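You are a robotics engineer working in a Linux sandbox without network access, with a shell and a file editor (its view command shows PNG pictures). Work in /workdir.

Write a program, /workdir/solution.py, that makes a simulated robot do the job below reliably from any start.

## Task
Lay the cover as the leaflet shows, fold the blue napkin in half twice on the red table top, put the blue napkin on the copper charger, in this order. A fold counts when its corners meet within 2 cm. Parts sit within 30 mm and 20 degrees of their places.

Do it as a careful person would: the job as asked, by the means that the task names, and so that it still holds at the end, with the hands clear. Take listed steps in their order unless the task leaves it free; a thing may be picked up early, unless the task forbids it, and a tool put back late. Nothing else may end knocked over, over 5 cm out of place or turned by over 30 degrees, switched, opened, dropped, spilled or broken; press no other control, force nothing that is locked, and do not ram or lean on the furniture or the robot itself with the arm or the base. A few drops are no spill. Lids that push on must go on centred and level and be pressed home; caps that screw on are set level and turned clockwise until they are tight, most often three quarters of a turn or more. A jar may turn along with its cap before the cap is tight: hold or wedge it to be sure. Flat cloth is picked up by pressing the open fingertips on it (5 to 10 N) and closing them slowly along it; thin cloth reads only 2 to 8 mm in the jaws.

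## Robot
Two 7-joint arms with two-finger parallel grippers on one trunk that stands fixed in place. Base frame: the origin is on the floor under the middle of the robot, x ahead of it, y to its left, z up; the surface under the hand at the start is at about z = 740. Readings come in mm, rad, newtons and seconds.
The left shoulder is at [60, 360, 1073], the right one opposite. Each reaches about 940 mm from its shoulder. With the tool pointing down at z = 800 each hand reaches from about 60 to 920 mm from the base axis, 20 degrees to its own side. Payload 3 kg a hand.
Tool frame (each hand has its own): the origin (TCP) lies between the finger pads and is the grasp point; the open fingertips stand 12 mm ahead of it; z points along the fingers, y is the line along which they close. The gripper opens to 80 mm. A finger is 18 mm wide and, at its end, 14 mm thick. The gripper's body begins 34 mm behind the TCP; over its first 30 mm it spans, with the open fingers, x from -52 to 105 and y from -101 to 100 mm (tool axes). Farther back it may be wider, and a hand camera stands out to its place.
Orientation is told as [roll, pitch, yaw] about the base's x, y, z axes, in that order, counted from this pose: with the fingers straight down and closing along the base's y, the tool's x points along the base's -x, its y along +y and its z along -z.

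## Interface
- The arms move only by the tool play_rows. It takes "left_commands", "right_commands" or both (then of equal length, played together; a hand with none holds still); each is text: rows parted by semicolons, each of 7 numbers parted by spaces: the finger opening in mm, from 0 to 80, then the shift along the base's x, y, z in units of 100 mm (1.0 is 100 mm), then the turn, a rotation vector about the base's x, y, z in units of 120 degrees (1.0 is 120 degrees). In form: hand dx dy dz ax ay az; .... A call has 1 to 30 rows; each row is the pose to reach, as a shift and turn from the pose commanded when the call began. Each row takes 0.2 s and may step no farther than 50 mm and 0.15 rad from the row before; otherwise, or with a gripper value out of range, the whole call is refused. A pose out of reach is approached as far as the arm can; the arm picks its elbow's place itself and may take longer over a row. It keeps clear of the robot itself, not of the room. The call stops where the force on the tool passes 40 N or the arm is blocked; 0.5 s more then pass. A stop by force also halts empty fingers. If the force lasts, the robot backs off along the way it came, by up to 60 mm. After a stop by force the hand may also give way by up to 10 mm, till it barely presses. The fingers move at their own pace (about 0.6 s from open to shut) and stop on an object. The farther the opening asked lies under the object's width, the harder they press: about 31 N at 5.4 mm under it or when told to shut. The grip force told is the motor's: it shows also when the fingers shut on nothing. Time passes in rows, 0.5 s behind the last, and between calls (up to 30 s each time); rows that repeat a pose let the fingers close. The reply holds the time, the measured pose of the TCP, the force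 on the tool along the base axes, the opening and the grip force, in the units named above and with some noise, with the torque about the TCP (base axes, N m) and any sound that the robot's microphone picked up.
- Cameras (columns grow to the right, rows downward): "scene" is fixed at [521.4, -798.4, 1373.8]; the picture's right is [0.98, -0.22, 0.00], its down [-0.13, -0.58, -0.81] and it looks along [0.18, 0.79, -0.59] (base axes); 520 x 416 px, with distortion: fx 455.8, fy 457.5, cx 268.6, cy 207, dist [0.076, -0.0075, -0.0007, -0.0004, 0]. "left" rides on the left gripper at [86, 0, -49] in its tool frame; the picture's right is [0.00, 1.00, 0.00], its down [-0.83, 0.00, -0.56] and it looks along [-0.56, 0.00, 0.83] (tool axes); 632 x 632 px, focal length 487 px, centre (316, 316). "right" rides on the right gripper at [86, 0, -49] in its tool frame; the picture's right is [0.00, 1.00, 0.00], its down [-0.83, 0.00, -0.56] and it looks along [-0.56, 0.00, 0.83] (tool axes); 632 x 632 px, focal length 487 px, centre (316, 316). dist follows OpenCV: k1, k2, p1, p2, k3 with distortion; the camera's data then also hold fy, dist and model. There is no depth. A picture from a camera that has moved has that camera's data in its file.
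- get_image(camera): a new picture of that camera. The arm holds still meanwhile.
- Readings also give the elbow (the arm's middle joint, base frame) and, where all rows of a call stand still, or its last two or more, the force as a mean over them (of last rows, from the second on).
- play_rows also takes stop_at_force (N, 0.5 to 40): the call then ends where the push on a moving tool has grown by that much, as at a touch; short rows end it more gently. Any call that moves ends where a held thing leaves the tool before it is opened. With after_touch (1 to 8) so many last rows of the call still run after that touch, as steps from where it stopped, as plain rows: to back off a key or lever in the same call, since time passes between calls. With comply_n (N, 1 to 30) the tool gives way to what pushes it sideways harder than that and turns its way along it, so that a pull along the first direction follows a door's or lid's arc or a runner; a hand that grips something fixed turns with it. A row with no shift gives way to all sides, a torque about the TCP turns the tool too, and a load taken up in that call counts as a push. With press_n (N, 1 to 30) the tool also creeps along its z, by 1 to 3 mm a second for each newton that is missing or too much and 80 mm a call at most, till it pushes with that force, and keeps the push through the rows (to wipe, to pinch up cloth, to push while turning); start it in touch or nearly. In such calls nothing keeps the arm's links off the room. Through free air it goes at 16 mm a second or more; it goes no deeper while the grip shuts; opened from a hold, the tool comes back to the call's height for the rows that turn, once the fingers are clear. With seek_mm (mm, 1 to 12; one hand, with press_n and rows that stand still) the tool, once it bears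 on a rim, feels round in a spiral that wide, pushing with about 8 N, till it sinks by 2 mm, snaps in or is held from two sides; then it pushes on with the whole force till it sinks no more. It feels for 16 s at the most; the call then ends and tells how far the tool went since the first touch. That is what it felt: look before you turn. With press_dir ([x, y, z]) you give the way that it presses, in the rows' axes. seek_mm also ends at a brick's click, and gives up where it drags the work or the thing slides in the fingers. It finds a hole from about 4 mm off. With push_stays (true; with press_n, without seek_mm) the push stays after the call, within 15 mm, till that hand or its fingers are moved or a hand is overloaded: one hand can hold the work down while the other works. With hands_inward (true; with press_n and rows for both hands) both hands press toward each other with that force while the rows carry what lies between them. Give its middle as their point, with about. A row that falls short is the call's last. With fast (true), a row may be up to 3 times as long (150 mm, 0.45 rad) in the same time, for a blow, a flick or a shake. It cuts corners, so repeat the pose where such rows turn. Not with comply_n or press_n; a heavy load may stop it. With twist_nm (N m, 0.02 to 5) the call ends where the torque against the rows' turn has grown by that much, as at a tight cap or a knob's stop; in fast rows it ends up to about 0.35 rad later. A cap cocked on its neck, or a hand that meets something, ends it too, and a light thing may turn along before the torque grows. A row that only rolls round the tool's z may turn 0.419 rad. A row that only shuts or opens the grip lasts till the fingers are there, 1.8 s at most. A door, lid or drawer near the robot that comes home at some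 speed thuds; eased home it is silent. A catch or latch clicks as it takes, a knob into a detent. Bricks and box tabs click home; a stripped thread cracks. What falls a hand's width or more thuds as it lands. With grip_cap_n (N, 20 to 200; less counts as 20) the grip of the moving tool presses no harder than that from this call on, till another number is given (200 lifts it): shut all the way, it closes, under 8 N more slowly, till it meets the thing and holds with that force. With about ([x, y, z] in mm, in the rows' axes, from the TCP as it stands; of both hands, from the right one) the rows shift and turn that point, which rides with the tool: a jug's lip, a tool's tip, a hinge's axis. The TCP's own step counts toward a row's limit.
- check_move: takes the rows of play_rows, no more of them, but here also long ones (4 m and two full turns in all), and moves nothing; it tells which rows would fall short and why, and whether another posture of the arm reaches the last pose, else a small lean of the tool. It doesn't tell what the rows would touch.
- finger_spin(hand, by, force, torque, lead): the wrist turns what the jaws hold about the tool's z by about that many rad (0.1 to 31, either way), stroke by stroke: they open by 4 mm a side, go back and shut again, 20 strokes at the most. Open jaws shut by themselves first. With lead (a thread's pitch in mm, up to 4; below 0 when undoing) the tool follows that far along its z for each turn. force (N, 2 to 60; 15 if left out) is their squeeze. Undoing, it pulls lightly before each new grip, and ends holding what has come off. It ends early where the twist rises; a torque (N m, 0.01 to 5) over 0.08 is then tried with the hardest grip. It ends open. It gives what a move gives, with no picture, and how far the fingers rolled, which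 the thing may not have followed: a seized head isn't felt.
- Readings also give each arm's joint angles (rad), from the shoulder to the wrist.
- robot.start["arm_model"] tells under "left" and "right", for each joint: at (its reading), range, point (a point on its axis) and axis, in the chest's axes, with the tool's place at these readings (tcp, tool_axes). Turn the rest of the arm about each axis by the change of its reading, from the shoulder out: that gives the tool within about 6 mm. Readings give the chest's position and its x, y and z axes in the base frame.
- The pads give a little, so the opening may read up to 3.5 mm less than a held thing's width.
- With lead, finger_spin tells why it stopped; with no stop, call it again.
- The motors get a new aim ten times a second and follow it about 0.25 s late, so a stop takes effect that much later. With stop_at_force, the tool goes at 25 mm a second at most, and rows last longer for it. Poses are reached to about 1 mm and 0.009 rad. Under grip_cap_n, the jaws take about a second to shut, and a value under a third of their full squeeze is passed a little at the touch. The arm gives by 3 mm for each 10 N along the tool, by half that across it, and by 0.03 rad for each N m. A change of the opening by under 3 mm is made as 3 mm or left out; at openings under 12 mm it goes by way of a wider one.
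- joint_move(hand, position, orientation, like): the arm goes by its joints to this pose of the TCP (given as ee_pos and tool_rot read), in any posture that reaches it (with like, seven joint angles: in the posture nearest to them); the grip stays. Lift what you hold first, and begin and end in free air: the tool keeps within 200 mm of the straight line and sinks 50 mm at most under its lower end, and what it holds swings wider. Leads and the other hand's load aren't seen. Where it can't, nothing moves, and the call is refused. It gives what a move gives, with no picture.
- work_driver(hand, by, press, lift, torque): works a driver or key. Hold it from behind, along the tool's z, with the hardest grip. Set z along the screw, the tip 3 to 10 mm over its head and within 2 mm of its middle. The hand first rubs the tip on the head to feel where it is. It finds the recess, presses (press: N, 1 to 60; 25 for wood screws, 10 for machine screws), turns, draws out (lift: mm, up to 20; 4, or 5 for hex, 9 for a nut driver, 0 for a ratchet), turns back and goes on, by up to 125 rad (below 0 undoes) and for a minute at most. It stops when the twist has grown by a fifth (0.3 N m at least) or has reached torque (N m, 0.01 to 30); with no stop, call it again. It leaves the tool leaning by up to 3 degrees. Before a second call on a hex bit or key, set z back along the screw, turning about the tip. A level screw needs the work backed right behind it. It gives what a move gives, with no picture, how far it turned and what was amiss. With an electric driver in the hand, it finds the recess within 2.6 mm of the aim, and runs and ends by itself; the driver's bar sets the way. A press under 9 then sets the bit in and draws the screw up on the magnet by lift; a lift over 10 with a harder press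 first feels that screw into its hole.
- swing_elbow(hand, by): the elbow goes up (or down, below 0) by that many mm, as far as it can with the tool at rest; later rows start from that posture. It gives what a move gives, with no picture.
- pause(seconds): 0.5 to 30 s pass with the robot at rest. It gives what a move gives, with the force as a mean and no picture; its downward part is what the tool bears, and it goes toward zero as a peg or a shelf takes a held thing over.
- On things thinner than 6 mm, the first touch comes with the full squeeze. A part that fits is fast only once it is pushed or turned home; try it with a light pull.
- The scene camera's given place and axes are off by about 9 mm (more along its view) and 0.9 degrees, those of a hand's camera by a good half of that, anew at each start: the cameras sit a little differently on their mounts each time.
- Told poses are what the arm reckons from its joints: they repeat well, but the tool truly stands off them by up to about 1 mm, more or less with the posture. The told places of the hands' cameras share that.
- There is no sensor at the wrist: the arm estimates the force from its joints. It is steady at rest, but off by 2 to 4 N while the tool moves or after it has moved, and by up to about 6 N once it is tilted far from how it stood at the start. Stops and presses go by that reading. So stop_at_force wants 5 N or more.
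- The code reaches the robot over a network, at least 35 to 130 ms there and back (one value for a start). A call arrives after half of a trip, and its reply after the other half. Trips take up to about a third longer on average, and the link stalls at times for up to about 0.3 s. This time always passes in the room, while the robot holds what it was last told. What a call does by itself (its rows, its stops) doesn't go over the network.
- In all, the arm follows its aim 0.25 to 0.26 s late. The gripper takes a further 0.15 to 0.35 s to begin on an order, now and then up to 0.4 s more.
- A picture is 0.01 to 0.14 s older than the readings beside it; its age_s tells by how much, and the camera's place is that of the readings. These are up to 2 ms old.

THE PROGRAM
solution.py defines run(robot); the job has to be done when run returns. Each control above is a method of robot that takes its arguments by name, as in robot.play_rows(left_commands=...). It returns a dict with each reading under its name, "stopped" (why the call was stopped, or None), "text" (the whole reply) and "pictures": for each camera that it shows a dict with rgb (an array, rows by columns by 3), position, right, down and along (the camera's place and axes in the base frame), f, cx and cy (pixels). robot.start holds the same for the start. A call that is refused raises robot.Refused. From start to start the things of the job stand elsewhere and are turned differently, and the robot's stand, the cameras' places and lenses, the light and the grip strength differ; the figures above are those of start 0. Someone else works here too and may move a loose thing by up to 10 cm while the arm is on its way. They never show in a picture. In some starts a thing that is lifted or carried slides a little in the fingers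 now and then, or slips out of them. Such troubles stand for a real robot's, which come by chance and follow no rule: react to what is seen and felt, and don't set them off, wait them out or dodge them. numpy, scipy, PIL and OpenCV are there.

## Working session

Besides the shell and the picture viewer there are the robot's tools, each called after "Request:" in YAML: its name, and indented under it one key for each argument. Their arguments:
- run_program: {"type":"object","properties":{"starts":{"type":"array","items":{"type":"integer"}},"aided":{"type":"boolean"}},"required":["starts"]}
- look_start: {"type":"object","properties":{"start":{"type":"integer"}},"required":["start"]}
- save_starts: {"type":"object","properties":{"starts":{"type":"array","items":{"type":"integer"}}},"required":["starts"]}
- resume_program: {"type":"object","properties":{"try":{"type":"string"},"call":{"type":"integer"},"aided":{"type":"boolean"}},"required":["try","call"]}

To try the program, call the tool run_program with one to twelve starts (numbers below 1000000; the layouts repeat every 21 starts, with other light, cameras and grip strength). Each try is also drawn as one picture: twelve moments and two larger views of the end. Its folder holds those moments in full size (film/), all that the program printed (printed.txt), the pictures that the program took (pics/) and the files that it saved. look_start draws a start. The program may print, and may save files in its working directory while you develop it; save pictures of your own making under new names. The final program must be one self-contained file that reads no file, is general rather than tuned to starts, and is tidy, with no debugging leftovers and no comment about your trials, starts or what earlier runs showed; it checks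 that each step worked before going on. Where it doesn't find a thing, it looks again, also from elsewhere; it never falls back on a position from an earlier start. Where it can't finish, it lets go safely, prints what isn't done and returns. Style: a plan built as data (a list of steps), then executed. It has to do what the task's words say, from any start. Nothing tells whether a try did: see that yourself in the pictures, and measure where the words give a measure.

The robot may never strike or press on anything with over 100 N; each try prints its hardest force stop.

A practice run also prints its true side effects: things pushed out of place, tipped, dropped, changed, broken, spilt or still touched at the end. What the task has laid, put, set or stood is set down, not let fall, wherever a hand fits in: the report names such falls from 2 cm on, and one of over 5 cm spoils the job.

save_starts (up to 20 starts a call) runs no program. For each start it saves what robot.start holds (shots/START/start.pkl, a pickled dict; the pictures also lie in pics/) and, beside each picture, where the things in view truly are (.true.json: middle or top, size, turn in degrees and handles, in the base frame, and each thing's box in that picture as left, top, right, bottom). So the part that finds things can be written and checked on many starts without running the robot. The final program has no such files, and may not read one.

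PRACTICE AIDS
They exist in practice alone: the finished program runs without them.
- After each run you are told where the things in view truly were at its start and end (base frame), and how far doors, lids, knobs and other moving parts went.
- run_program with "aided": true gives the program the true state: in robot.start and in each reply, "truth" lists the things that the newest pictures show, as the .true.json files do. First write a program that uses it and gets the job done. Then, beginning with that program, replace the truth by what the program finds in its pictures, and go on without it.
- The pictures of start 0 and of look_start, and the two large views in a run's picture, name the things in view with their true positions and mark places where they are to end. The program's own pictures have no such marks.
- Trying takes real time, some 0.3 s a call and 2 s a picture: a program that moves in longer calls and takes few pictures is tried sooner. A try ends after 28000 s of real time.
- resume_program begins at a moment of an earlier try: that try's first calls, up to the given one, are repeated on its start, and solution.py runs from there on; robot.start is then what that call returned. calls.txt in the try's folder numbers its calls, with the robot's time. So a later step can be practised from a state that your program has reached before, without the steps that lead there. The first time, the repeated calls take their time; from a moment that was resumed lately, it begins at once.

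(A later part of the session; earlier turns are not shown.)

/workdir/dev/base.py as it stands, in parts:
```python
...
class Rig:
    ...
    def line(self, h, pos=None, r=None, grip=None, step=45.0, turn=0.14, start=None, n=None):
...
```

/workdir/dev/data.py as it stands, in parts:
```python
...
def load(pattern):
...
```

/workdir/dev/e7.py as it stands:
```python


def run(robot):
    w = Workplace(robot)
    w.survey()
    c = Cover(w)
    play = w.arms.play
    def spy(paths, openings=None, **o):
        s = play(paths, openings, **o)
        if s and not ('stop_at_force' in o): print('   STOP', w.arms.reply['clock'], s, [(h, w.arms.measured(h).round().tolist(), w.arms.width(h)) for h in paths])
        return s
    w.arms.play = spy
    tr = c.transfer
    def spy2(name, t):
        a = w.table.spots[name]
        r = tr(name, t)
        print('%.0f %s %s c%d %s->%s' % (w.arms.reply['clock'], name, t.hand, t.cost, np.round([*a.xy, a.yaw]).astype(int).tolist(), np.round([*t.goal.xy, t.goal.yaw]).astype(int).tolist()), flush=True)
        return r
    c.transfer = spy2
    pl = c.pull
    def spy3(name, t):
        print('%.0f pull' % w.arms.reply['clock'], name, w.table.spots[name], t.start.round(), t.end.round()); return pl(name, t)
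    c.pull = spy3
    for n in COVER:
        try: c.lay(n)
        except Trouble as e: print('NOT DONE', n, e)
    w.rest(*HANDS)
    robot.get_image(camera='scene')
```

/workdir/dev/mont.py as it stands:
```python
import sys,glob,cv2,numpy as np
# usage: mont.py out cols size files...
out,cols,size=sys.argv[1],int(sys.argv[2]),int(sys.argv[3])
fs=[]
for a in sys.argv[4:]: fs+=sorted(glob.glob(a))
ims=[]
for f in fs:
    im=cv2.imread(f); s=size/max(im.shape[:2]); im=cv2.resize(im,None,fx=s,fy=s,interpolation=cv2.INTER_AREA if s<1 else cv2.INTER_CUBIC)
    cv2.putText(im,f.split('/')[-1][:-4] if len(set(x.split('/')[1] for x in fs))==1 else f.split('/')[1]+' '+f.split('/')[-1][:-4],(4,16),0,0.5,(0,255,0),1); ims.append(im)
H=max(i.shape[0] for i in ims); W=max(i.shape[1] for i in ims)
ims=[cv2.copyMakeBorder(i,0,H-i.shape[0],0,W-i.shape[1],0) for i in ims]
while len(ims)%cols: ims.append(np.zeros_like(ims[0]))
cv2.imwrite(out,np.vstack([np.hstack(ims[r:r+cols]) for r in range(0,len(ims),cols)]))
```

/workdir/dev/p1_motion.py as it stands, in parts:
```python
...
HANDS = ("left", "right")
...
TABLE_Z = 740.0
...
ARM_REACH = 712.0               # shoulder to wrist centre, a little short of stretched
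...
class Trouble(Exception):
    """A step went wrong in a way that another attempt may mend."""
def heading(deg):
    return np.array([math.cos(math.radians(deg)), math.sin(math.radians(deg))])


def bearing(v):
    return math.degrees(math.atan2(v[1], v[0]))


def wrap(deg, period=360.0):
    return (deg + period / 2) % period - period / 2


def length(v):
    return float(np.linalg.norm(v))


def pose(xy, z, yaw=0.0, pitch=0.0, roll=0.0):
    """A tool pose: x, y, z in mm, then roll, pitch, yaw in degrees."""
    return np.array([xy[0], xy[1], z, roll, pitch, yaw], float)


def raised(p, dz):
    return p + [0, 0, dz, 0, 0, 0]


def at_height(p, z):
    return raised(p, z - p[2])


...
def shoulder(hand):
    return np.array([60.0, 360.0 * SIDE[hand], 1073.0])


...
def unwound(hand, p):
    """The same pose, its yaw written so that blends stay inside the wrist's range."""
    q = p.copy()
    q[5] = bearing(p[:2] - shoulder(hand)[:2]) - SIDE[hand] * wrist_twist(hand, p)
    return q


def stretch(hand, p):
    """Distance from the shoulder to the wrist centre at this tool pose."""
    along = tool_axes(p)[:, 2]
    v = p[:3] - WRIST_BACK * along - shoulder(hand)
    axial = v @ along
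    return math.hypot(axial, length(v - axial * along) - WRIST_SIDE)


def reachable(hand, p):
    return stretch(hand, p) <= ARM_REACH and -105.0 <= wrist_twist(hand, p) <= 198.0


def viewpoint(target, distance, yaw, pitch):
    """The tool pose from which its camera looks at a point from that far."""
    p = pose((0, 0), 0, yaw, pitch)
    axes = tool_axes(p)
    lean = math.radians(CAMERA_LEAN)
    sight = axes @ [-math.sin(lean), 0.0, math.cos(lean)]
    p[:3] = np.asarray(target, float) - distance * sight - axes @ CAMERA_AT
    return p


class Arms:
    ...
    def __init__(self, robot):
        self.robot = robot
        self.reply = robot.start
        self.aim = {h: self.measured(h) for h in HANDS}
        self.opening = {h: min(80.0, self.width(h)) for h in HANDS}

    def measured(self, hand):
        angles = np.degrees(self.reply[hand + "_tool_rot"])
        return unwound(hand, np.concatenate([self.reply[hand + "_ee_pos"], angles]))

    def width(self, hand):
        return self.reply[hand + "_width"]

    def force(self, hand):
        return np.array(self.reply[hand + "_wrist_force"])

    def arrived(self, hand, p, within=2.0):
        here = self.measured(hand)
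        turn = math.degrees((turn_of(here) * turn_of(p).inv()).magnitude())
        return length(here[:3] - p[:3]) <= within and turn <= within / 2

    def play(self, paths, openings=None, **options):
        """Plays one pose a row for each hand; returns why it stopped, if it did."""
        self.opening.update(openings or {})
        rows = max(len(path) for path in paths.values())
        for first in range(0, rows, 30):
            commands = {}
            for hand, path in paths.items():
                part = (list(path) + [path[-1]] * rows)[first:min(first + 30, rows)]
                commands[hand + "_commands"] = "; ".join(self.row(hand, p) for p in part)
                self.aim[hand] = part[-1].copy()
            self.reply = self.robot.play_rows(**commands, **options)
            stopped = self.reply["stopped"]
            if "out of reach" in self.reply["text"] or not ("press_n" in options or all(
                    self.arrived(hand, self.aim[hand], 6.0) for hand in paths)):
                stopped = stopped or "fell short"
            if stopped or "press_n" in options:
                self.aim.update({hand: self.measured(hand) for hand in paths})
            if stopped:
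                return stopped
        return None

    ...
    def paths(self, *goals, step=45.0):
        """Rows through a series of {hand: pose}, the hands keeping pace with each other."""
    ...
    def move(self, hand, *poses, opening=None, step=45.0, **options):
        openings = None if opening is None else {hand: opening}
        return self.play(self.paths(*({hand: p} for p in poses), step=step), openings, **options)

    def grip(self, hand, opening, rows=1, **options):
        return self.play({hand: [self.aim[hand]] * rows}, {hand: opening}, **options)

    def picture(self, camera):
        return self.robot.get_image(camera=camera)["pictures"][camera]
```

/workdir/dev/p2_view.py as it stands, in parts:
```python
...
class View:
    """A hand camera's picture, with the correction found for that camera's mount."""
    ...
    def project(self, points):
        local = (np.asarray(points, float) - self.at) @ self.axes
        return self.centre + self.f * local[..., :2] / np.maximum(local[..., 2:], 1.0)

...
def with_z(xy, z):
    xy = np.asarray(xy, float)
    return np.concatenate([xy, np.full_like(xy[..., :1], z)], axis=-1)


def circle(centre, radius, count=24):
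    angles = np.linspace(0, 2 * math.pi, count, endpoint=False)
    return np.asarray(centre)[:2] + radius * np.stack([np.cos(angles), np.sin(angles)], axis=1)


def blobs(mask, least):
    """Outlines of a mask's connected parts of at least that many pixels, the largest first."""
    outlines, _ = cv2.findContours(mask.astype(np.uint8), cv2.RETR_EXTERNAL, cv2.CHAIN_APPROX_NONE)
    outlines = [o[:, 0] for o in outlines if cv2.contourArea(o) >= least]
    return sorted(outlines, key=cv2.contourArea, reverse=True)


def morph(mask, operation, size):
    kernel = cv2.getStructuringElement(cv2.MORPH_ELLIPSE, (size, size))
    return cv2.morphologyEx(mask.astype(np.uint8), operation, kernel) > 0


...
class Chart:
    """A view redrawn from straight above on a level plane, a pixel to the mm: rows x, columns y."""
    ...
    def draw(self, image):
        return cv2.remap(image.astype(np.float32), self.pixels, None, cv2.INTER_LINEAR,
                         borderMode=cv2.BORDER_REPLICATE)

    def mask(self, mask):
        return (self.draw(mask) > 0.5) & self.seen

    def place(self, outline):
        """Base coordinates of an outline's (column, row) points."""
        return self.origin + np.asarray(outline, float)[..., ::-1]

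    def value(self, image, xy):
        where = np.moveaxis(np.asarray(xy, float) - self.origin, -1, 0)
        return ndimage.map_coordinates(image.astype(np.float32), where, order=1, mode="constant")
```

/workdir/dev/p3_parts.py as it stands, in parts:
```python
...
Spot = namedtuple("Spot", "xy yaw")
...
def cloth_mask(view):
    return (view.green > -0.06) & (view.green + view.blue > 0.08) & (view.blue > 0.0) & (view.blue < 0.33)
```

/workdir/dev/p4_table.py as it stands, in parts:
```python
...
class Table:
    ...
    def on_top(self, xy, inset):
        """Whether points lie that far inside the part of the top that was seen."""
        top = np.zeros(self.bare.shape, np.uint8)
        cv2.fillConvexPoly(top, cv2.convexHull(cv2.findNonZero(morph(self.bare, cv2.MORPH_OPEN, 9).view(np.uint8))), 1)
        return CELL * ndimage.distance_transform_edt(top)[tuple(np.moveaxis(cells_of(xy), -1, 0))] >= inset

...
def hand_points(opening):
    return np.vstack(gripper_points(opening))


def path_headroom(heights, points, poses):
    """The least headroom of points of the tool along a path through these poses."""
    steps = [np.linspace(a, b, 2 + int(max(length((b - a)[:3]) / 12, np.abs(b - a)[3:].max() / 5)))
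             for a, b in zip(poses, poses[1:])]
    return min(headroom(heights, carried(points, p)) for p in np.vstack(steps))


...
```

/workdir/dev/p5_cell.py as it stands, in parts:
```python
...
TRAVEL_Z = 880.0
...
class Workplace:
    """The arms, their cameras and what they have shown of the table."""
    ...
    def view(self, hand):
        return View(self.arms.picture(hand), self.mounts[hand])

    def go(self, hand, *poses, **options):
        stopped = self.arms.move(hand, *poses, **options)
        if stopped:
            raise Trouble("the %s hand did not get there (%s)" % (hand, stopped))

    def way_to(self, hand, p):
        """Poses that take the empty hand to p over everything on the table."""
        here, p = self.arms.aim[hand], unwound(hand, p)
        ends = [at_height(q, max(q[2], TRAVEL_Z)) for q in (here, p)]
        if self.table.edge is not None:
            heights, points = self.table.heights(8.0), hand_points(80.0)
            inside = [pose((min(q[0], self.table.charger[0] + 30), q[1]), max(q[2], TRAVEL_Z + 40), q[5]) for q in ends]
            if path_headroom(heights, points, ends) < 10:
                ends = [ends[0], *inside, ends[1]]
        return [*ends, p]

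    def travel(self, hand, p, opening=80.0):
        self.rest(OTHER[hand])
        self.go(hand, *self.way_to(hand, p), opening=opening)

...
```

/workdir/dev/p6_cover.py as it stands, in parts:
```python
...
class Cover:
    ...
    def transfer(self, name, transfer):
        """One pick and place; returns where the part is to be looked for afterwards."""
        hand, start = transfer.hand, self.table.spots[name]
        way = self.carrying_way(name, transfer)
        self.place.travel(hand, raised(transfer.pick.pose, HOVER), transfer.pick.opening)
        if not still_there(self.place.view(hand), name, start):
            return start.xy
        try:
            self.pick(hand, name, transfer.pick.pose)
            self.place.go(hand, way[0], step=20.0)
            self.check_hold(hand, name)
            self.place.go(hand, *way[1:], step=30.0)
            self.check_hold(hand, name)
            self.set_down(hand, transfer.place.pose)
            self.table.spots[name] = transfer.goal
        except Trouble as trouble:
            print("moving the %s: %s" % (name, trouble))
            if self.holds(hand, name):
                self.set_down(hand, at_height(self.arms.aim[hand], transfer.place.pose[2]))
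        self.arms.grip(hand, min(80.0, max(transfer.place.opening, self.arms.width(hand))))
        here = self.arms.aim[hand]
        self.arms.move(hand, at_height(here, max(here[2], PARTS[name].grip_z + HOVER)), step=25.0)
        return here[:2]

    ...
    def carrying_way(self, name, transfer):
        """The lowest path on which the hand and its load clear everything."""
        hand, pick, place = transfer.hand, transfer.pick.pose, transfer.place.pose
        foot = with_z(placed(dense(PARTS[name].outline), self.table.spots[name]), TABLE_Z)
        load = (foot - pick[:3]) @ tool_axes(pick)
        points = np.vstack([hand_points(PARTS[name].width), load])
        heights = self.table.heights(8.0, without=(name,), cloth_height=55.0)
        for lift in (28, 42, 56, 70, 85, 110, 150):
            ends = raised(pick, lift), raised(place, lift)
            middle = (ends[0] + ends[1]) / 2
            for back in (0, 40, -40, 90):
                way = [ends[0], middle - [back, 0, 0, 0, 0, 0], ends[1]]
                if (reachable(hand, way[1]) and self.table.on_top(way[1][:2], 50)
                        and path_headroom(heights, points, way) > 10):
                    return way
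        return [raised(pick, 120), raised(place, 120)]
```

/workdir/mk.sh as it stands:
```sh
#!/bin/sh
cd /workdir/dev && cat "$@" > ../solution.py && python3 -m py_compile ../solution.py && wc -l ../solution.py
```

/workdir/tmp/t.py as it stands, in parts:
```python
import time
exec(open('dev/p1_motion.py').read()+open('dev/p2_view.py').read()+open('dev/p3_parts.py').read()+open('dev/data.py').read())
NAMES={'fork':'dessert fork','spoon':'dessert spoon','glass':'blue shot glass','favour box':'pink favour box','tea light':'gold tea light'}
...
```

```bash
cd /workdir && cat > tmp/ed.py <<'E'
def sub(f,a,b):
    f='/workdir/dev/'+f
    s=open(f).read(); assert s.count(a)==1,(f,a,s.count(a)); open(f,'w').write(s.replace(a,b))
def between(f,a,b,new):
    f='/workdir/dev/'+f
    s=open(f).read(); i=s.index(a); j=s.index(b,i+1) if b else len(s); open(f,'w').write(s[:i]+new+s[j:])
E
python3 - <<'E'
exec(open('tmp/ed.py').read())
sub('p1_motion.py','''def viewpoint(''','''def drawn_in(hand, poses):
    """The path through these poses in short legs, bent toward the shoulder where it would leave the reach."""
    path = [poses[0]]
    for a, b in zip(poses, poses[1:]):
        legs = math.ceil(max(length((b - a)[:3]) / 40.0, np.abs(b - a)[3:].sum() / 7.5))
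        for p in np.linspace(a, b, legs + 1)[1:]:
            while stretch(hand, p) > ARM_REACH + 1.0:
                p[:2] += 2.0 * heading(bearing(shoulder(hand)[:2] - p[:2]))
            path.append(p)
    return path


def viewpoint(''')
between('p5_cell.py','    def way_to(','    def travel(','''    def way_to(self, hand, p):
        """Poses that take the empty hand to p over everything on the table."""
        here, p = self.arms.aim[hand], unwound(hand, p)
        ends = [at_height(q, max(q[2], TRAVEL_Z)) for q in (here, p)]
        if self.table.edge is not None:
            heights, points = self.table.heights(8.0), hand_points(80.0)
            if path_headroom(heights, points, drawn_in(hand, ends)) < 10:
                inside = [q - [max(0.0, q[0] - self.table.charger[0] - 30), 0, -40, 0, 0, 0] for q in ends]
                ends = [ends[0], *inside, ends[1]]
        return drawn_in(hand, [here, *ends, p])[1:] or [p]

''')
sub('p6_cover.py','''                way = [ends[0], middle - [back, 0, 0, 0, 0, 0], ends[1]]
                if (reachable(hand, way[1]) and self.table.on_top(way[1][:2], 50)
                        and path_headroom(heights, points, way) > 10):
                    return way
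        return [raised(pick, 120), raised(place, 120)]
''','''                way = drawn_in(hand, [ends[0], middle - [back, 0, 0, 0, 0, 0], ends[1]])
                if self.table.on_top(middle[:2] - [back, 0], 50) and path_headroom(heights, points, way) > 10:
                    return way
        return drawn_in(hand, [raised(pick, 120), raised(place, 120)])
''')
sub('p6_cover.py','self.place.go(hand, *way[1:], step=30.0)','self.place.go(hand, *way[1:])')
sub('e7.py','''    robot.get_image(camera='scene')
''','''    robot.get_image(camera='scene')
    import pickle
    pickle.dump((vars(w.table) | {'spots': {n: tuple(s) for n, s in w.table.spots.items()}}, w.mounts), open('laid.pkl', 'wb'))
''')
E
./mk.sh p1_motion.py p2_view.py p3_parts.py p4_table.py p5_cell.py p6_cover.py e7.py; ls runs/014_start3/pics/*.png | sed -n '20,34p' | tr '\n' ' '; python3 dev/mont.py tmp/a.png 4 390 'runs/014_start3/pics/0[56]*_left.png'
```

```text
1147 ../solution.py
runs/014_start3/pics/044_right.png runs/014_start3/pics/046_right.png runs/014_start3/pics/049_right.png runs/014_start3/pics/061_right.png runs/014_start3/pics/065_left.png runs/014_start3/pics/068_left.png runs/014_start3/pics/078_left.png runs/014_start3/pics/080_left.png runs/014_start3/pics/083_left.png runs/014_start3/pics/085_left.png runs/014_start3/pics/087_left.png runs/014_start3/pics/090_left.png runs/014_start3/pics/092_left.png runs/014_start3/pics/094_left.png runs/014_start3/pics/097_left.png 
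```

View /workdir/tmp/a.png

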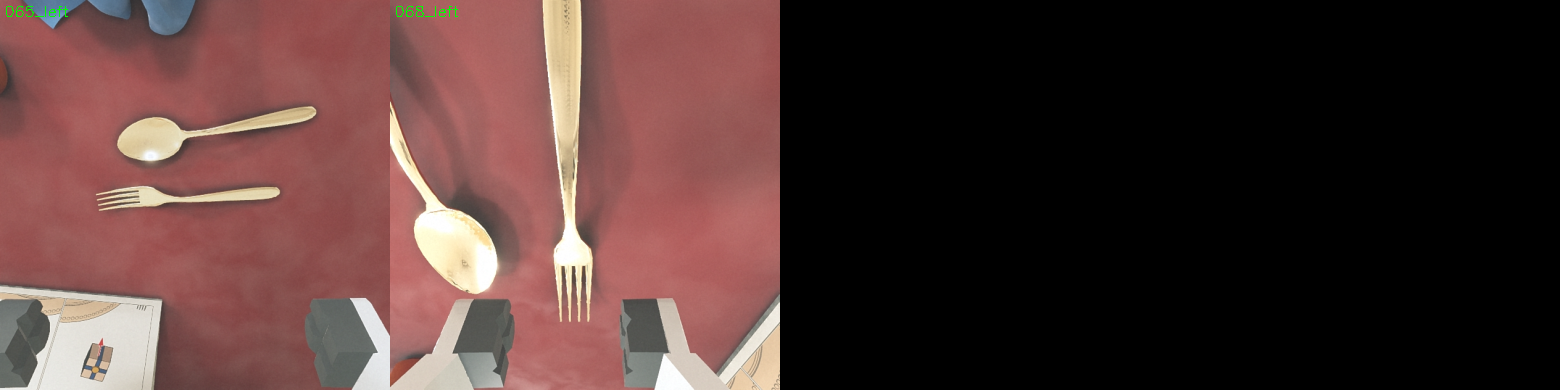

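Request:
run_program:
  starts: [15,17,13]
  aided: true

```text
start 15: the program ran to its end; ended at 248 s after 136 calls; force stops 0; side effects: none; picture: runs/015_start15/film.png
truly, at the start (base frame, mm): dessert fork middle [820.0, 270.0, 746.0], turned -93.0 degrees; dessert spoon middle [899.0, 374.0, 747.0], turned -91.0 degrees; blue shot glass middle [742.0, 152.0, 774.0], turned -56.0 degrees; pink favour box middle [687.0, -308.0, 761.0], turned -95.0 degrees; gold tea light middle [821.0, 135.0, 755.0], turned -104.0 degrees; blue napkin middle [588.0, 320.0, 758.0], its own corners [[619.0, 404.0, 742.0], [673.0, 274.0, 741.0], [638.0, 204.0, 741.0], [505.0, 328.0, 741.0]], 29% lying open; red table top top [810.0, 100.0, 740.0], turned -90.0 degrees; cover charger top [650.0, -70.0, 745.0], turned -90.0 degrees; copper charger middle [650.0, -70.0, 747.0], turned -90.0 degrees; leaflet middle [1004.0, -42.0, 873.0], turned -95.0 degrees
truly, at the end (base frame, mm): dessert fork middle [629.0, 113.0, 746.0], turned 0.0 degrees; dessert spoon middle [628.0, -258.0, 747.0], turned 1.0 degrees; blue shot glass middle [799.0, -210.0, 774.0], turned -87.0 degrees; pink favour box middle [807.0, 57.0, 761.0], turned 0.0 degrees; gold tea light middle [845.0, -70.0, 755.0], turned -45.0 degrees; blue napkin middle [588.0, 320.0, 758.0], its own corners [[619.0, 404.0, 742.0], [673.0, 274.0, 741.0], [638.0, 204.0, 741.0], [505.0, 328.0, 741.0]], 29% lying open; red table top top [810.0, 100.0, 740.0], turned -90.0 degrees; cover charger top [650.0, -70.0, 745.0], turned -90.0 degrees
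74 fork left c61 [822, 269, -93]->[630, 113, 0]
108 spoon left c261 [902, 373, -90]->[610, 160, 0]
135 spoon right c77 [613, 153, 1]->[631, -260, 0]
156 glass right c97 [744, 151, 0]->[800, -210, 0]
181 favour box right c137 [690, -311, -5]->[809, 59, 0]
215 tea light left c72 [822, 134, 0]->[530, 160, 0]
242 tea light right c87 [532, 158, 0]->[845, -70, 0]

start 17: the program ran to its end; ended at 238 s after 129 calls; force stops 0; side effects: none; picture: runs/015_start17/film.png
truly, at the start (base frame, mm): dessert fork middle [882.0, 181.0, 746.0], turned -104.0 degrees; dessert spoon middle [756.0, 203.0, 747.0], turned -93.0 degrees; blue shot glass middle [702.0, 33.0, 774.0], turned -123.0 degrees; pink favour box middle [801.0, -474.0, 761.0], turned -84.0 degrees; gold tea light middle [785.0, -49.0, 755.0], turned -119.0 degrees; blue napkin middle [588.0, 120.0, 758.0], its own corners [[619.0, 204.0, 742.0], [673.0, 74.0, 741.0], [638.0, 4.0, 741.0], [505.0, 128.0, 741.0]], 29% lying open; red table top top [810.0, -100.0, 740.0], turned -90.0 degrees; cover charger top [650.0, -270.0, 745.0], turned -90.0 degrees; copper charger middle [650.0, -270.0, 747.0], turned -90.0 degrees; leaflet middle [1002.0, -268.0, 873.0], turned -88.0 degrees
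truly, at the end (base frame, mm): dessert fork middle [627.0, -87.0, 746.0], turned 0.0 degrees; dessert spoon middle [629.0, -460.0, 747.0], turned 0.0 degrees; blue shot glass middle [800.0, -411.0, 774.0], turned -139.0 degrees; pink favour box middle [812.0, -143.0, 761.0], turned 180.0 degrees; gold tea light middle [844.0, -271.0, 755.0], turned -135.0 degrees; blue napkin middle [588.0, 120.0, 758.0], its own corners [[619.0, 204.0, 742.0], [673.0, 74.0, 741.0], [638.0, 4.0, 741.0], [505.0, 128.0, 741.0]], 29% lying open; red table top top [810.0, -100.0, 740.0], turned -90.0 degrees; cover charger top [650.0, -270.0, 745.0], turned -90.0 degrees; copper charger middle [650.0, -270.0, 747.0], turned -90.0 degrees
78 fork left c213 [886, 181, -103]->[650, 260, 30]
101 fork left c58 [655, 259, 29]->[631, -86, 0]
130 spoon left c58 [762, 204, -92]->[630, -40, 0]
159 spoon right c61 [632, -42, -1]->[631, -459, 0]
184 glass right c45 [703, 35, 0]->[800, -410, 0]
211 favour box right c78 [804, -475, 6]->[810, -141, 0]
232 tea light right c60 [786, -48, 0]->[845, -270, 0]

start 13: the program ran to its end; ended at 243 s after 144 calls; force stops 0; side effects: none; picture: runs/015_start13/film.png
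truly, at the start (base frame, mm): dessert fork middle [850.0, 287.0, 746.0], turned -96.0 degrees; dessert spoon middle [761.0, 247.0, 747.0], turned -101.0 degrees; blue shot glass middle [680.0, 106.0, 774.0], turned -60.0 degrees; pink favour box middle [670.0, -462.0, 761.0], turned -80.0 degrees; gold tea light middle [842.0, -21.0, 755.0], turned -86.0 degrees; blue napkin middle [588.0, 220.0, 758.0], its own corners [[619.0, 304.0, 742.0], [673.0, 174.0, 741.0], [638.0, 104.0, 741.0], [505.0, 228.0, 741.0]], 29% lying open; red table top top [810.0, 0.0, 740.0], turned -90.0 degrees; cover charger top [650.0, -170.0, 745.0], turned -90.0 degrees; copper charger middle [650.0, -170.0, 747.0], turned -90.0 degrees
truly, at the end (base frame, mm): dessert fork middle [630.0, 12.0, 746.0], turned -2.0 degrees; dessert spoon middle [625.0, -359.0, 747.0], turned 0.0 degrees; blue shot glass middle [796.0, -312.0, 774.0], turned -151.0 degrees; pink favour box middle [809.0, -44.0, 761.0], turned -91.0 degrees; gold tea light middle [843.0, -173.0, 755.0], turned -86.0 degrees; blue napkin middle [588.0, 220.0, 758.0], its own corners [[619.0, 304.0, 742.0], [673.0, 174.0, 741.0], [638.0, 104.0, 741.0], [505.0, 228.0, 741.0]], 29% lying open; red table top top [810.0, 0.0, 740.0], turned -90.0 degrees; cover charger top [650.0, -170.0, 745.0], turned -90.0 degrees
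73 fork left c107 [853, 284, -96]->[631, 14, -1]
moving the spoon: it is not in the fingers
90 spoon left c87 [765, 244, -100]->[570, 60, -1]
118 spoon left c103 [808, 170, -92]->[570, 60, -1]
142 spoon right c64 [571, 57, -1]->[627, -359, -1]
167 glass right c49 [680, 108, 0]->[797, -312, -1]
193 tea light right c124 [843, -19, 0]->[770, 60, 0]
220 favour box right c74 [672, -461, 10]->[810, -43, -1]
238 tea light right c82 [769, 63, 0]->[843, -172, -1]
```

```bash
cd /workdir && for s in 13 15 17; do tail -2 runs/015_start$s/calls.txt; done; cat > dev/p7_cloth.py <<'E'


# ---------------------------------------------------------------- seeing the napkin

Corner = namedtuple("Corner", "xy inward angle legs shading")
CLOTH_Z = TABLE_Z + 2.0


class Shape:
    """The napkin's outline on the table as one view shows it."""

    def __init__(self, view, z=CLOTH_Z):
        self.chart = chart = Chart(view, z)
        self.mask = morph(morph(chart.mask(cloth_mask(view)), cv2.MORPH_CLOSE, 5), cv2.MORPH_OPEN, 3)
        outlines = blobs(self.mask, 400)
        if not outlines:
            raise Trouble("the napkin is not to be seen")
        self.area = cv2.contourArea(outlines[0])
        points = ndimage.gaussian_filter1d(chart.place(outlines[0]), 1.0, axis=0, mode="wrap")
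        closed = np.vstack([points, points[:1]])
        run = np.concatenate([[0], np.cumsum(np.linalg.norm(np.diff(closed, axis=0), axis=1))])
        self.outline = np.stack([np.interp(np.arange(0, run[-1], 1.0), run, c) for c in closed.T], axis=1)
        self.real = chart.value(morph(chart.seen, cv2.MORPH_ERODE, 9), self.outline) > 0.5
        self.whole = bool(self.real.all())

    def stretch_of(self, start, way, count):
        return self.outline[(start + way * np.arange(4, count)) % len(self.outline)]

    def leg(self, start, way):
        """The straight run of the outline that leaves a point: its length, a point on it, its direction."""
        best = None
        for count in (16, 22, 30, 40, 55, 75):
            if not self.real[(start + way * np.arange(count)) % len(self.outline)].all():
                break
            points = self.stretch_of(start, way, count)
            middle = points.mean(axis=0)
            along, across = np.linalg.svd(points - middle, full_matrices=False)[2]
            if np.abs((points - middle) @ across).max() > 1.3:
                break
            best = count, middle, along * np.sign(along @ (points[-1] - points[0]))
        return best

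    def corners(self):
        """Points where two straight runs of the outline meet at roughly a right angle."""
        ahead, behind = (np.roll(self.outline, k, axis=0) - self.outline for k in (-14, 14))
        sharp = (ahead * behind).sum(axis=1) / np.linalg.norm(ahead, axis=1) / np.linalg.norm(behind, axis=1)
        peaks = (sharp == ndimage.maximum_filter1d(sharp, 21, mode="wrap")) & (sharp > -0.62)
        light, found = np.log(self.chart.draw(self.chart.view.light) + 4), []
        for i in np.flatnonzero(peaks):
            legs = [self.leg(i, way) for way in (1, -1)]
            if not all(legs):
                continue
            (_, a, u), (_, b, v) = legs
            angle = abs(wrap(bearing(u) - bearing(v)))
            if not 40 < angle < 130:
                continue
            xy = a + u * np.linalg.solve(np.stack([u, -v], axis=1), b - a)[0]
            inside = np.array([xy + s * u + t * v for s in range(4, 30, 2) for t in range(4, 34 - s, 2)])
            if length(xy - self.outline[i]) < 6 and self.chart.value(self.mask, inside).mean() > 0.9:
                found.append(Corner(xy, bearing(u + v), angle, sorted(leg[0] for leg in legs),
                                    float(self.chart.value(light, inside).std())))
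        return found
E
cat > tmp/cl.py <<'E'
import sys,glob,json,pickle,time
exec(''.join(open('dev/'+f+'.py').read() for f in ['p1_motion','p2_view','p3_parts','p4_table','p7_cloth']))
from PIL import Image
def pic(f):
    d=json.load(open(f.replace('.png','.json'))); d['rgb']=np.array(Image.open(f).convert('RGB')); return d
def drawn(sh,size=520,extra=()):
    ch=sh.chart; im=np.dstack([ch.draw(ch.view.rgb[...,k]) for k in (2,1,0)]).clip(0,255).astype(np.uint8)
    im[~ch.seen]//=3
    c=(sh.outline.min(0)+sh.outline.max(0))/2; half=max(np.ptp(sh.outline,axis=0).max()/2+25,130); k=size/2/half
    def px(p): q=(c-np.asarray(p)[...,:2])*k+size/2; return np.rint(q[...,::-1]).astype(np.int32)
    g=c-(np.moveaxis(np.indices((size,size)),0,2)-size/2)/k
    uv=ch.view.project(with_z(g,ch.z)).astype(np.float32)
    im=cv2.remap(ch.view.rgb[...,::-1].astype(np.uint8),uv,None,cv2.INTER_LINEAR)
    for q in sh.corners():
        cv2.circle(im,tuple(px(q.xy).tolist()),4,(0,255,255),1); cv2.line(im,tuple(px(q.xy).tolist()),tuple(px(q.xy+20*heading(q.inward)).tolist()),(0,255,255))
        cv2.putText(im,'%d %s %.3f'%(q.angle,q.legs,q.shading),tuple((px(q.xy)+[-50,-8]).tolist()),0,0.4,(255,255,255),1)
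    for p in extra: cv2.drawMarker(im,tuple(px(p).tolist()),(0,255,0),cv2.MARKER_CROSS,9)
    return im
def sheet(ims,cols,out='tmp/a.png'):
    while len(ims)%cols: ims.append(ims[0]*0)
    cv2.imwrite(out,np.vstack([np.hstack(ims[k:k+cols]) for k in range(0,len(ims),cols)]))
if __name__=='__main__' and len(sys.argv)>1:
    ims=[]
    for f in [f for a in sys.argv[2:] for f in sorted(glob.glob(a))]:
        try: sh=Shape(View(pic(f)))
        except Trouble: continue
        if sh.area<12000: continue
        im=drawn(sh,1560//int(sys.argv[1])); cv2.putText(im,f[5:].replace('/pics','')+' %d'%sh.area,(3,12),0,0.4,(0,255,0),1); ims.append(im)
    sheet(ims,int(sys.argv[1]))
E
python3 tmp/cl.py 3 'runs/010_start[379]/pics/000_left.png' 'runs/010_start1[138]/pics/03[2-6]_left.png'
```

```text
143 243.1 s play_rows
144 243.1 s get_image
135 247.5 s play_rows
136 247.6 s get_image
128 237.5 s play_rows
129 237.6 s get_image
```

View /workdir/tmp/a.png

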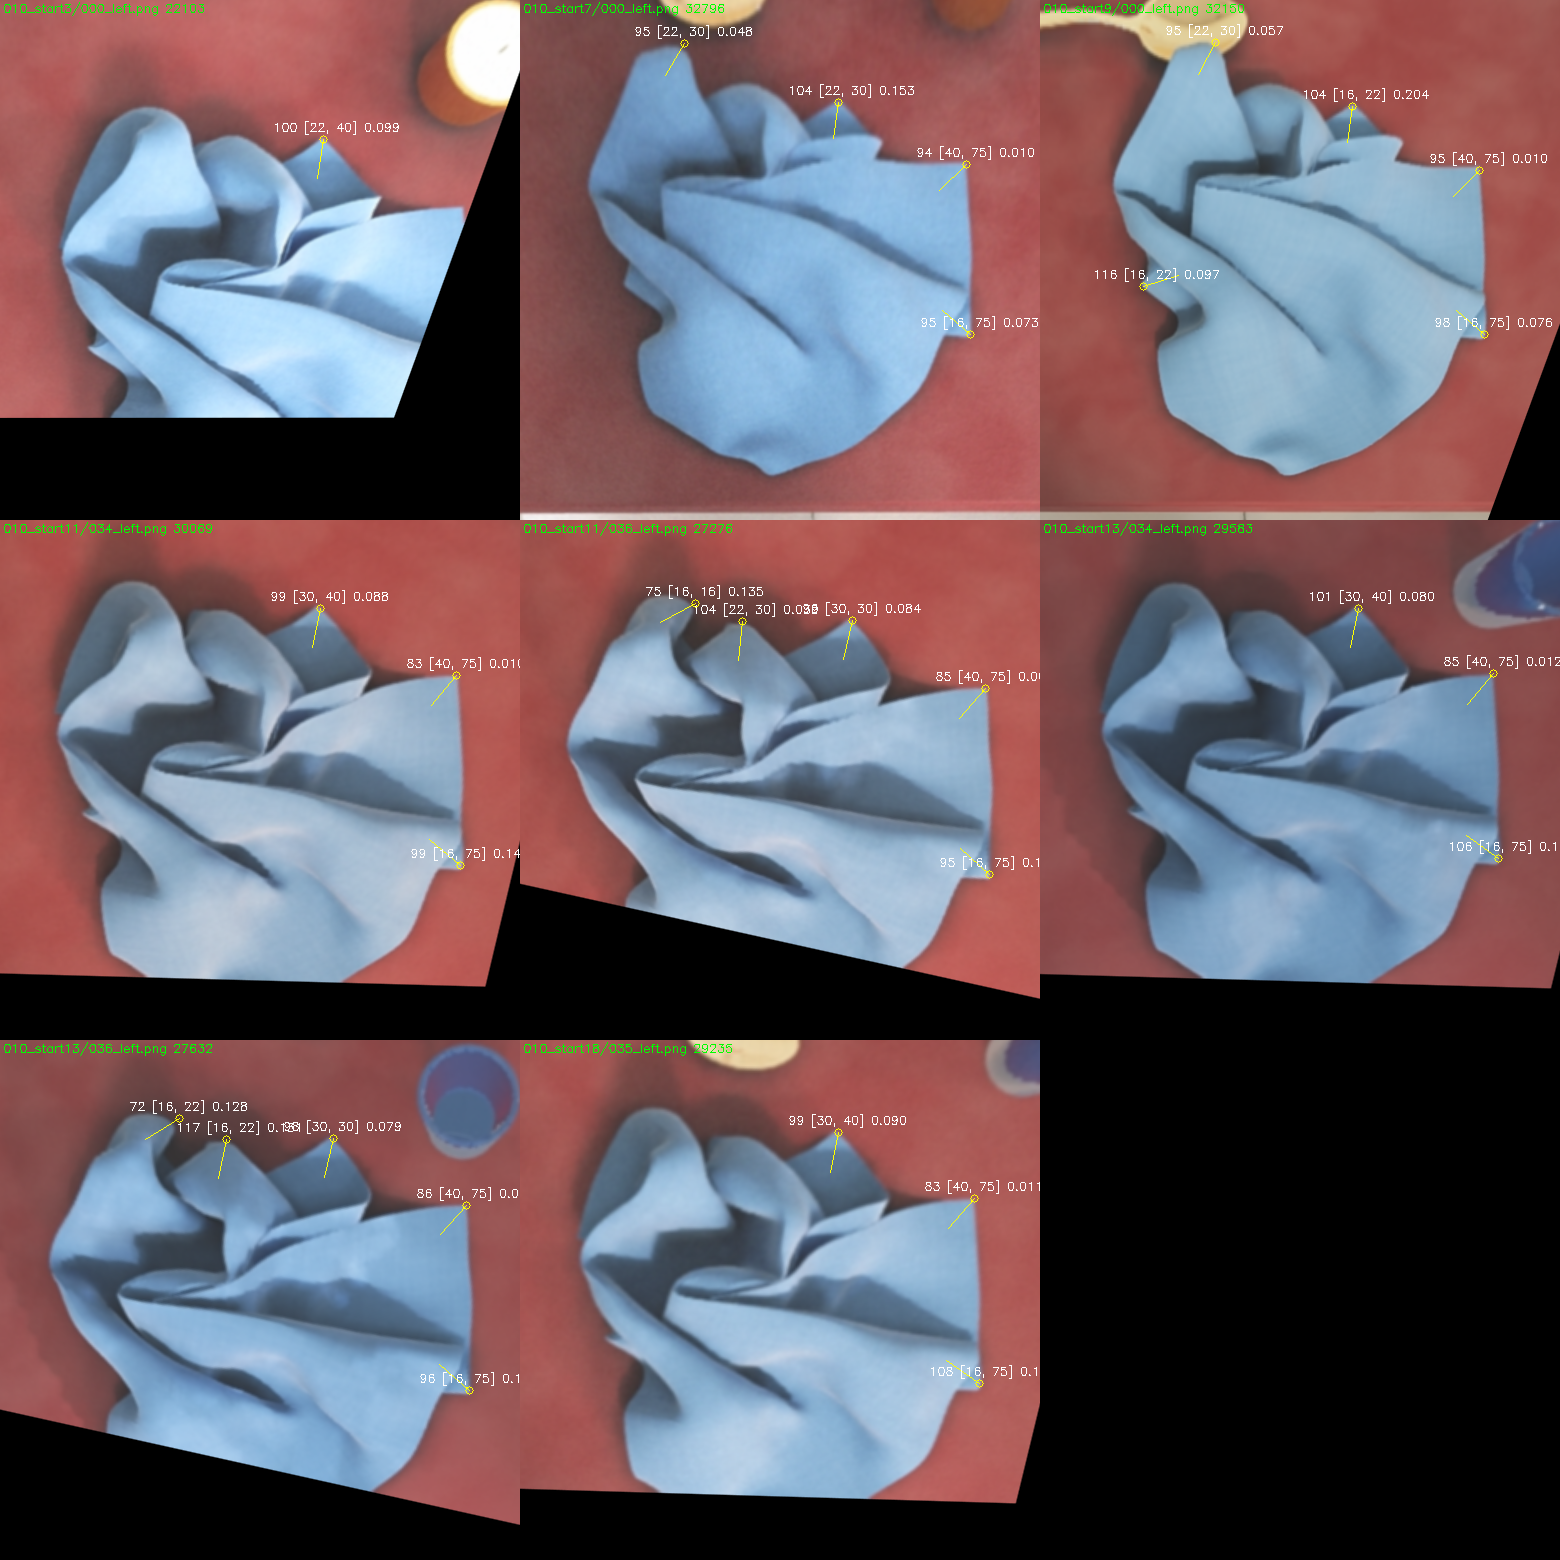

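```bash
cd /workdir && cat > dev/h.py <<'E'


import pickle
np.set_printoptions(precision=1, suppress=True, linewidth=200)
LAID = {'-170': '015_start13', '-70': '015_start15', '-270': '015_start17'}
def resumed(robot, run):
    w = Workplace(robot)
    d, w.mounts = pickle.load(open('/workdir/runs/%s/laid.pkl' % run, 'rb'))
    vars(w.table).update(d); w.table.spots = {n: Spot(*s) for n, s in w.table.spots.items()}
    return w
def nap(w, tag='', cams=('scene', 'left', 'right')):
    for cam in cams:
        for t in w.arms.robot.get_image(camera=cam).get('truth', []):
            if t['name'] == 'blue napkin':
                c = np.array(t['own_corners'])
                print('%.0f' % w.arms.reply['clock'], tag, c.astype(int).tolist(), 'open', t['lies_open'], 'top', t['top_z'], 'sides', [int(length(c[i] - c[i - 1])) for i in range(4)], 'diag', [int(length(c[i] - c[i - 2])) for i in range(2)], flush=True)
                return c
    print(tag, 'not in view')
def st(w, tag=''):
    print('   ', tag, [(h[0], w.arms.measured(h).round().astype(int).tolist(), w.arms.width(h), w.arms.force(h).tolist()) for h in HANDS if w.arms.measured(h)[2] < 1040 or w.arms.width(h) < 60], w.arms.reply['stopped'] or '', flush=True)
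def pinch(w, h, xy, yaw, pitch=0, opening=40, force=7, z=756, go=True):
    g = w.arms
    p = unwound(h, pose(xy, z, yaw, pitch))
    if go: w.go(h, *w.way_to(h, raised(p, 45)), opening=opening)
    g.move(h, p, step=25)
    g.grip(h, opening, rows=4, press_n=force)
    g.grip(h, 0, rows=2, press_n=force)
    st(w, 'pinched')
def both(w, *goals, step=30.0, **kw):
    s = w.arms.play(w.arms.paths(*({'left': l, 'right': r} for l, r in goals), step=step), **kw)
    if s: print('   STOP', s)
    return s
E
cat > dev/e10.py <<'E'


def run(robot):
    w = resumed(robot, '015_start13'); g = w.arms
    c = nap(w, 'start')
    B, A = c[1][:2], c[2][:2]
    pinch(w, 'left', B + 17 * heading(172), 172)
    g.move('left', raised(g.aim['left'], 15) + [25, 0, 0, 0, 0, 0], pose((735, 240), 790, 190), pose((730, 330), 810, 200), step=25)
    st(w); c = nap(w, 'B out')
    w.go('right', *w.way_to('right', viewpoint([*c[2][:2], 742], 230, 120, 10)))
    v = w.view('right'); cs = Shape(v).corners(); print(cs)
    q = min(cs, key=lambda q: length(q.xy - c[2][:2]))
    pinch(w, 'right', q.xy + 18 * heading(q.inward), q.inward)
    nap(w, 'A pinched')
    both(w, (pose((690, 345), 880, 225), pose((640, 100), 850, 135)), (pose((600, 365), 1090, 225), pose((600, 95), 1090, 135)))
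    st(w); nap(w, 'up')
    both(w, (pose((600, 372), 1090, 225), pose((600, 88), 1090, 135)))
    st(w); nap(w, 'up wide')
E
./mk.sh p1_motion.py p2_view.py p3_parts.py p4_table.py p5_cell.py p6_cover.py p7_cloth.py h.py e10.py
```

```text
1229 ../solution.py
```

Request:
resume_program:
  try: "runs/015_start13"
  call: 143
  aided: true

```text
start 13: the program ran to its end; ended at 279 s after 18 calls; force stops 0; side effects: cover napkin is still touched; picture: runs/016_start13/film.png
truly, at the start (base frame, mm): dessert fork middle [850.0, 287.0, 746.0], turned -96.0 degrees; dessert spoon middle [761.0, 247.0, 747.0], turned -101.0 degrees; blue shot glass middle [680.0, 106.0, 774.0], turned -60.0 degrees; pink favour box middle [670.0, -462.0, 761.0], turned -80.0 degrees; gold tea light middle [842.0, -21.0, 755.0], turned -86.0 degrees; blue napkin middle [588.0, 220.0, 758.0], its own corners [[619.0, 304.0, 742.0], [673.0, 174.0, 741.0], [638.0, 104.0, 741.0], [505.0, 228.0, 741.0]], 29% lying open; red table top top [810.0, 0.0, 740.0], turned -90.0 degrees; cover charger top [650.0, -170.0, 745.0], turned -90.0 degrees; copper charger middle [650.0, -170.0, 747.0], turned -90.0 degrees
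truly, at the end (base frame, mm): dessert fork middle [630.0, 12.0, 746.0], turned -2.0 degrees; dessert spoon middle [625.0, -359.0, 747.0], turned 0.0 degrees; blue shot glass middle [796.0, -312.0, 774.0], turned -151.0 degrees; pink favour box middle [809.0, -44.0, 761.0], turned -91.0 degrees; gold tea light middle [843.0, -173.0, 755.0], turned -86.0 degrees; blue napkin middle [584.0, 123.0, 870.0], its own corners [[653.0, 261.0, 741.0], [561.0, 57.0, 788.0], [613.0, 74.0, 1089.0], [599.0, 72.0, 791.0]], 15% lying open; red table top top [810.0, 0.0, 740.0], turned -90.0 degrees; cover charger top [650.0, -170.0, 745.0], turned -90.0 degrees; copper charger middle [650.0, -170.0, 747.0], turned -90.0 degrees
243 start [[619, 304, 742], [673, 174, 741], [638, 104, 741], [505, 228, 741]] open 0.29 top 796.0 sides [137, 140, 78, 181] diag [200, 176]
    pinched [('l', [656, 178, 754, 0, 0, -188], 0.0, [0.3, 1.1, 6.7])] 
     [('l', [729, 330, 806, 1, 0, -160], 0.0, [0.1, -0.9, -0.8])] 
261 B out [[627, 301, 742], [679, 160, 741], [638, 103, 741], [505, 228, 741]] open 0.3 top 791.0 sides [142, 150, 70, 182] diag [198, 186]
[Corner(xy=array([540.9, 103.6]), inward=48.1669715924902, angle=94.58173688707659, legs=[16, 75], shading=0.16791996359825134), Corner(xy=array([636.6, 105.5]), inward=138.87024729426363, angle=85.37240676099236, legs=[40, 75], shading=0.01639334112405777), Corner(xy=array([677.3, 162.4]), inward=160.6419809752483, angle=69.98717313502664, legs=[30, 30], shading=0.11963259428739548)]
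    pinched [('l', [729, 330, 806, 0, 0, -160], 0.0, [0.7, -0.6, -1.3]), ('r', [624, 118, 753, 0, 0, 139], 2.3, [2.1, 1.3, 6.0])] 
275 A pinched [[627, 301, 742], [679, 160, 741], [638, 105, 756], [503, 225, 741]] open 0.28 top 792.0 sides [145, 150, 70, 181] diag [196, 187]
     [('l', [599, 365, 1085, 0, 0, -135], 0.0, [-0.2, -0.3, -1.1]), ('r', [600, 94, 1086, 0, 0, 135], 2.3, [1.7, 0.9, -0.3])] 
279 up [[653, 261, 742], [580, 73, 788], [614, 80, 1089], [601, 83, 790]] open 0.15 top 1089.0 sides [191, 206, 302, 299] diag [393, 23]
     [('l', [598, 371, 1085, 0, 0, -135], 0.0, [-1.1, -0.6, -1.0]), ('r', [600, 88, 1086, 0, 0, 135], 2.3, [-0.1, 2.0, 0.8])] 
279 up wide [[653, 261, 741], [561, 57, 788], [613, 74, 1089], [600, 71, 791]] open 0.15 top 1089.0 sides [203, 228, 305, 298] diag [397, 41]
```

```bash
cd /workdir; python3 dev/mont.py tmp/a.png 3 520 'runs/016_start13/pics/*.png'
```

```text
(no output)
```

View /workdir/tmp/a.png

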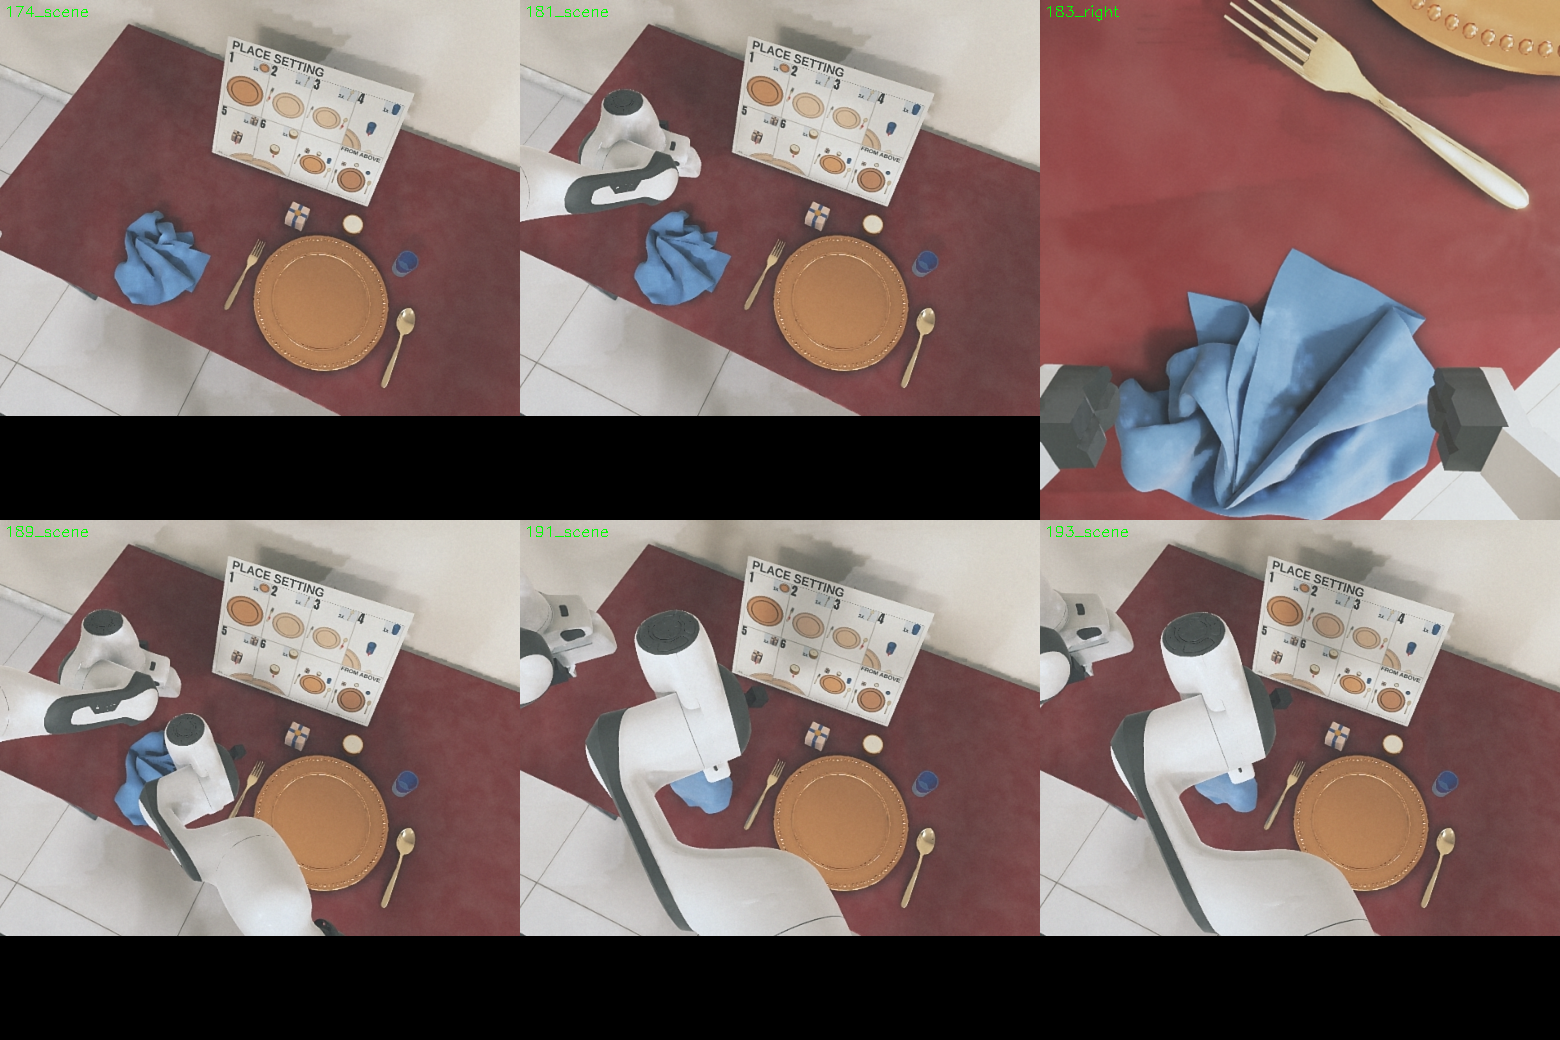

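```bash
cd /workdir && python3 - <<'E'
exec(open('tmp/ed.py').read())
sub('p1_motion.py','''            if stopped or "press_n" in options:
                self.aim.update({hand: self.measured(hand) for hand in paths})
''','''            for hand in paths:
                if stopped or "press_n" in options or hand in self.pressed:
                    self.aim[hand] = self.measured(hand)
            self.pressed = self.pressed | set(paths) if "press_n" in options else self.pressed - set(paths)
''')
sub('p1_motion.py','''        self.opening = {h: min(80.0, self.width(h)) for h in HANDS}
''','''        self.opening = {h: min(80.0, self.width(h)) for h in HANDS}
        self.pressed = set()        # hands whose aim a press has shifted
''')
sub('p1_motion.py','self.arrived(hand, self.aim[hand], 6.0) for hand in paths','self.arrived(hand, self.aim[hand], 9.0) for hand in paths')
sub('h.py','''    g.grip(h, 0, rows=2, press_n=force)
''','''    if pics: g.picture(h)
    g.grip(h, 0, rows=2, press_n=force)
    if pics: g.picture(h)
''')
sub('h.py','z=756, go=True','z=756, go=True, pics=True')
sub('e10.py',"pinch(w, 'left', B + 17 * heading(172), 172)","pinch(w, 'left', B + 22 * heading(168), 168, opening=30)")
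sub('e10.py',"g.move('left', raised(g.aim['left'], 15) + [25, 0, 0, 0, 0, 0], pose(","g.move('left', raised(g.aim['left'], 15) + [25, 0, 0, 0, 0, 0])\n    if g.width('left') < 0.5: return\n    g.move('left', pose(")
sub('e10.py',"q.xy + 18 * heading(q.inward), q.inward)","q.xy + 22 * heading(q.inward), q.inward, opening=30)")
E
./mk.sh p1_motion.py p2_view.py p3_parts.py p4_table.py p5_cell.py p6_cover.py p7_cloth.py h.py e10.py
```

```text
1236 ../solution.py
```

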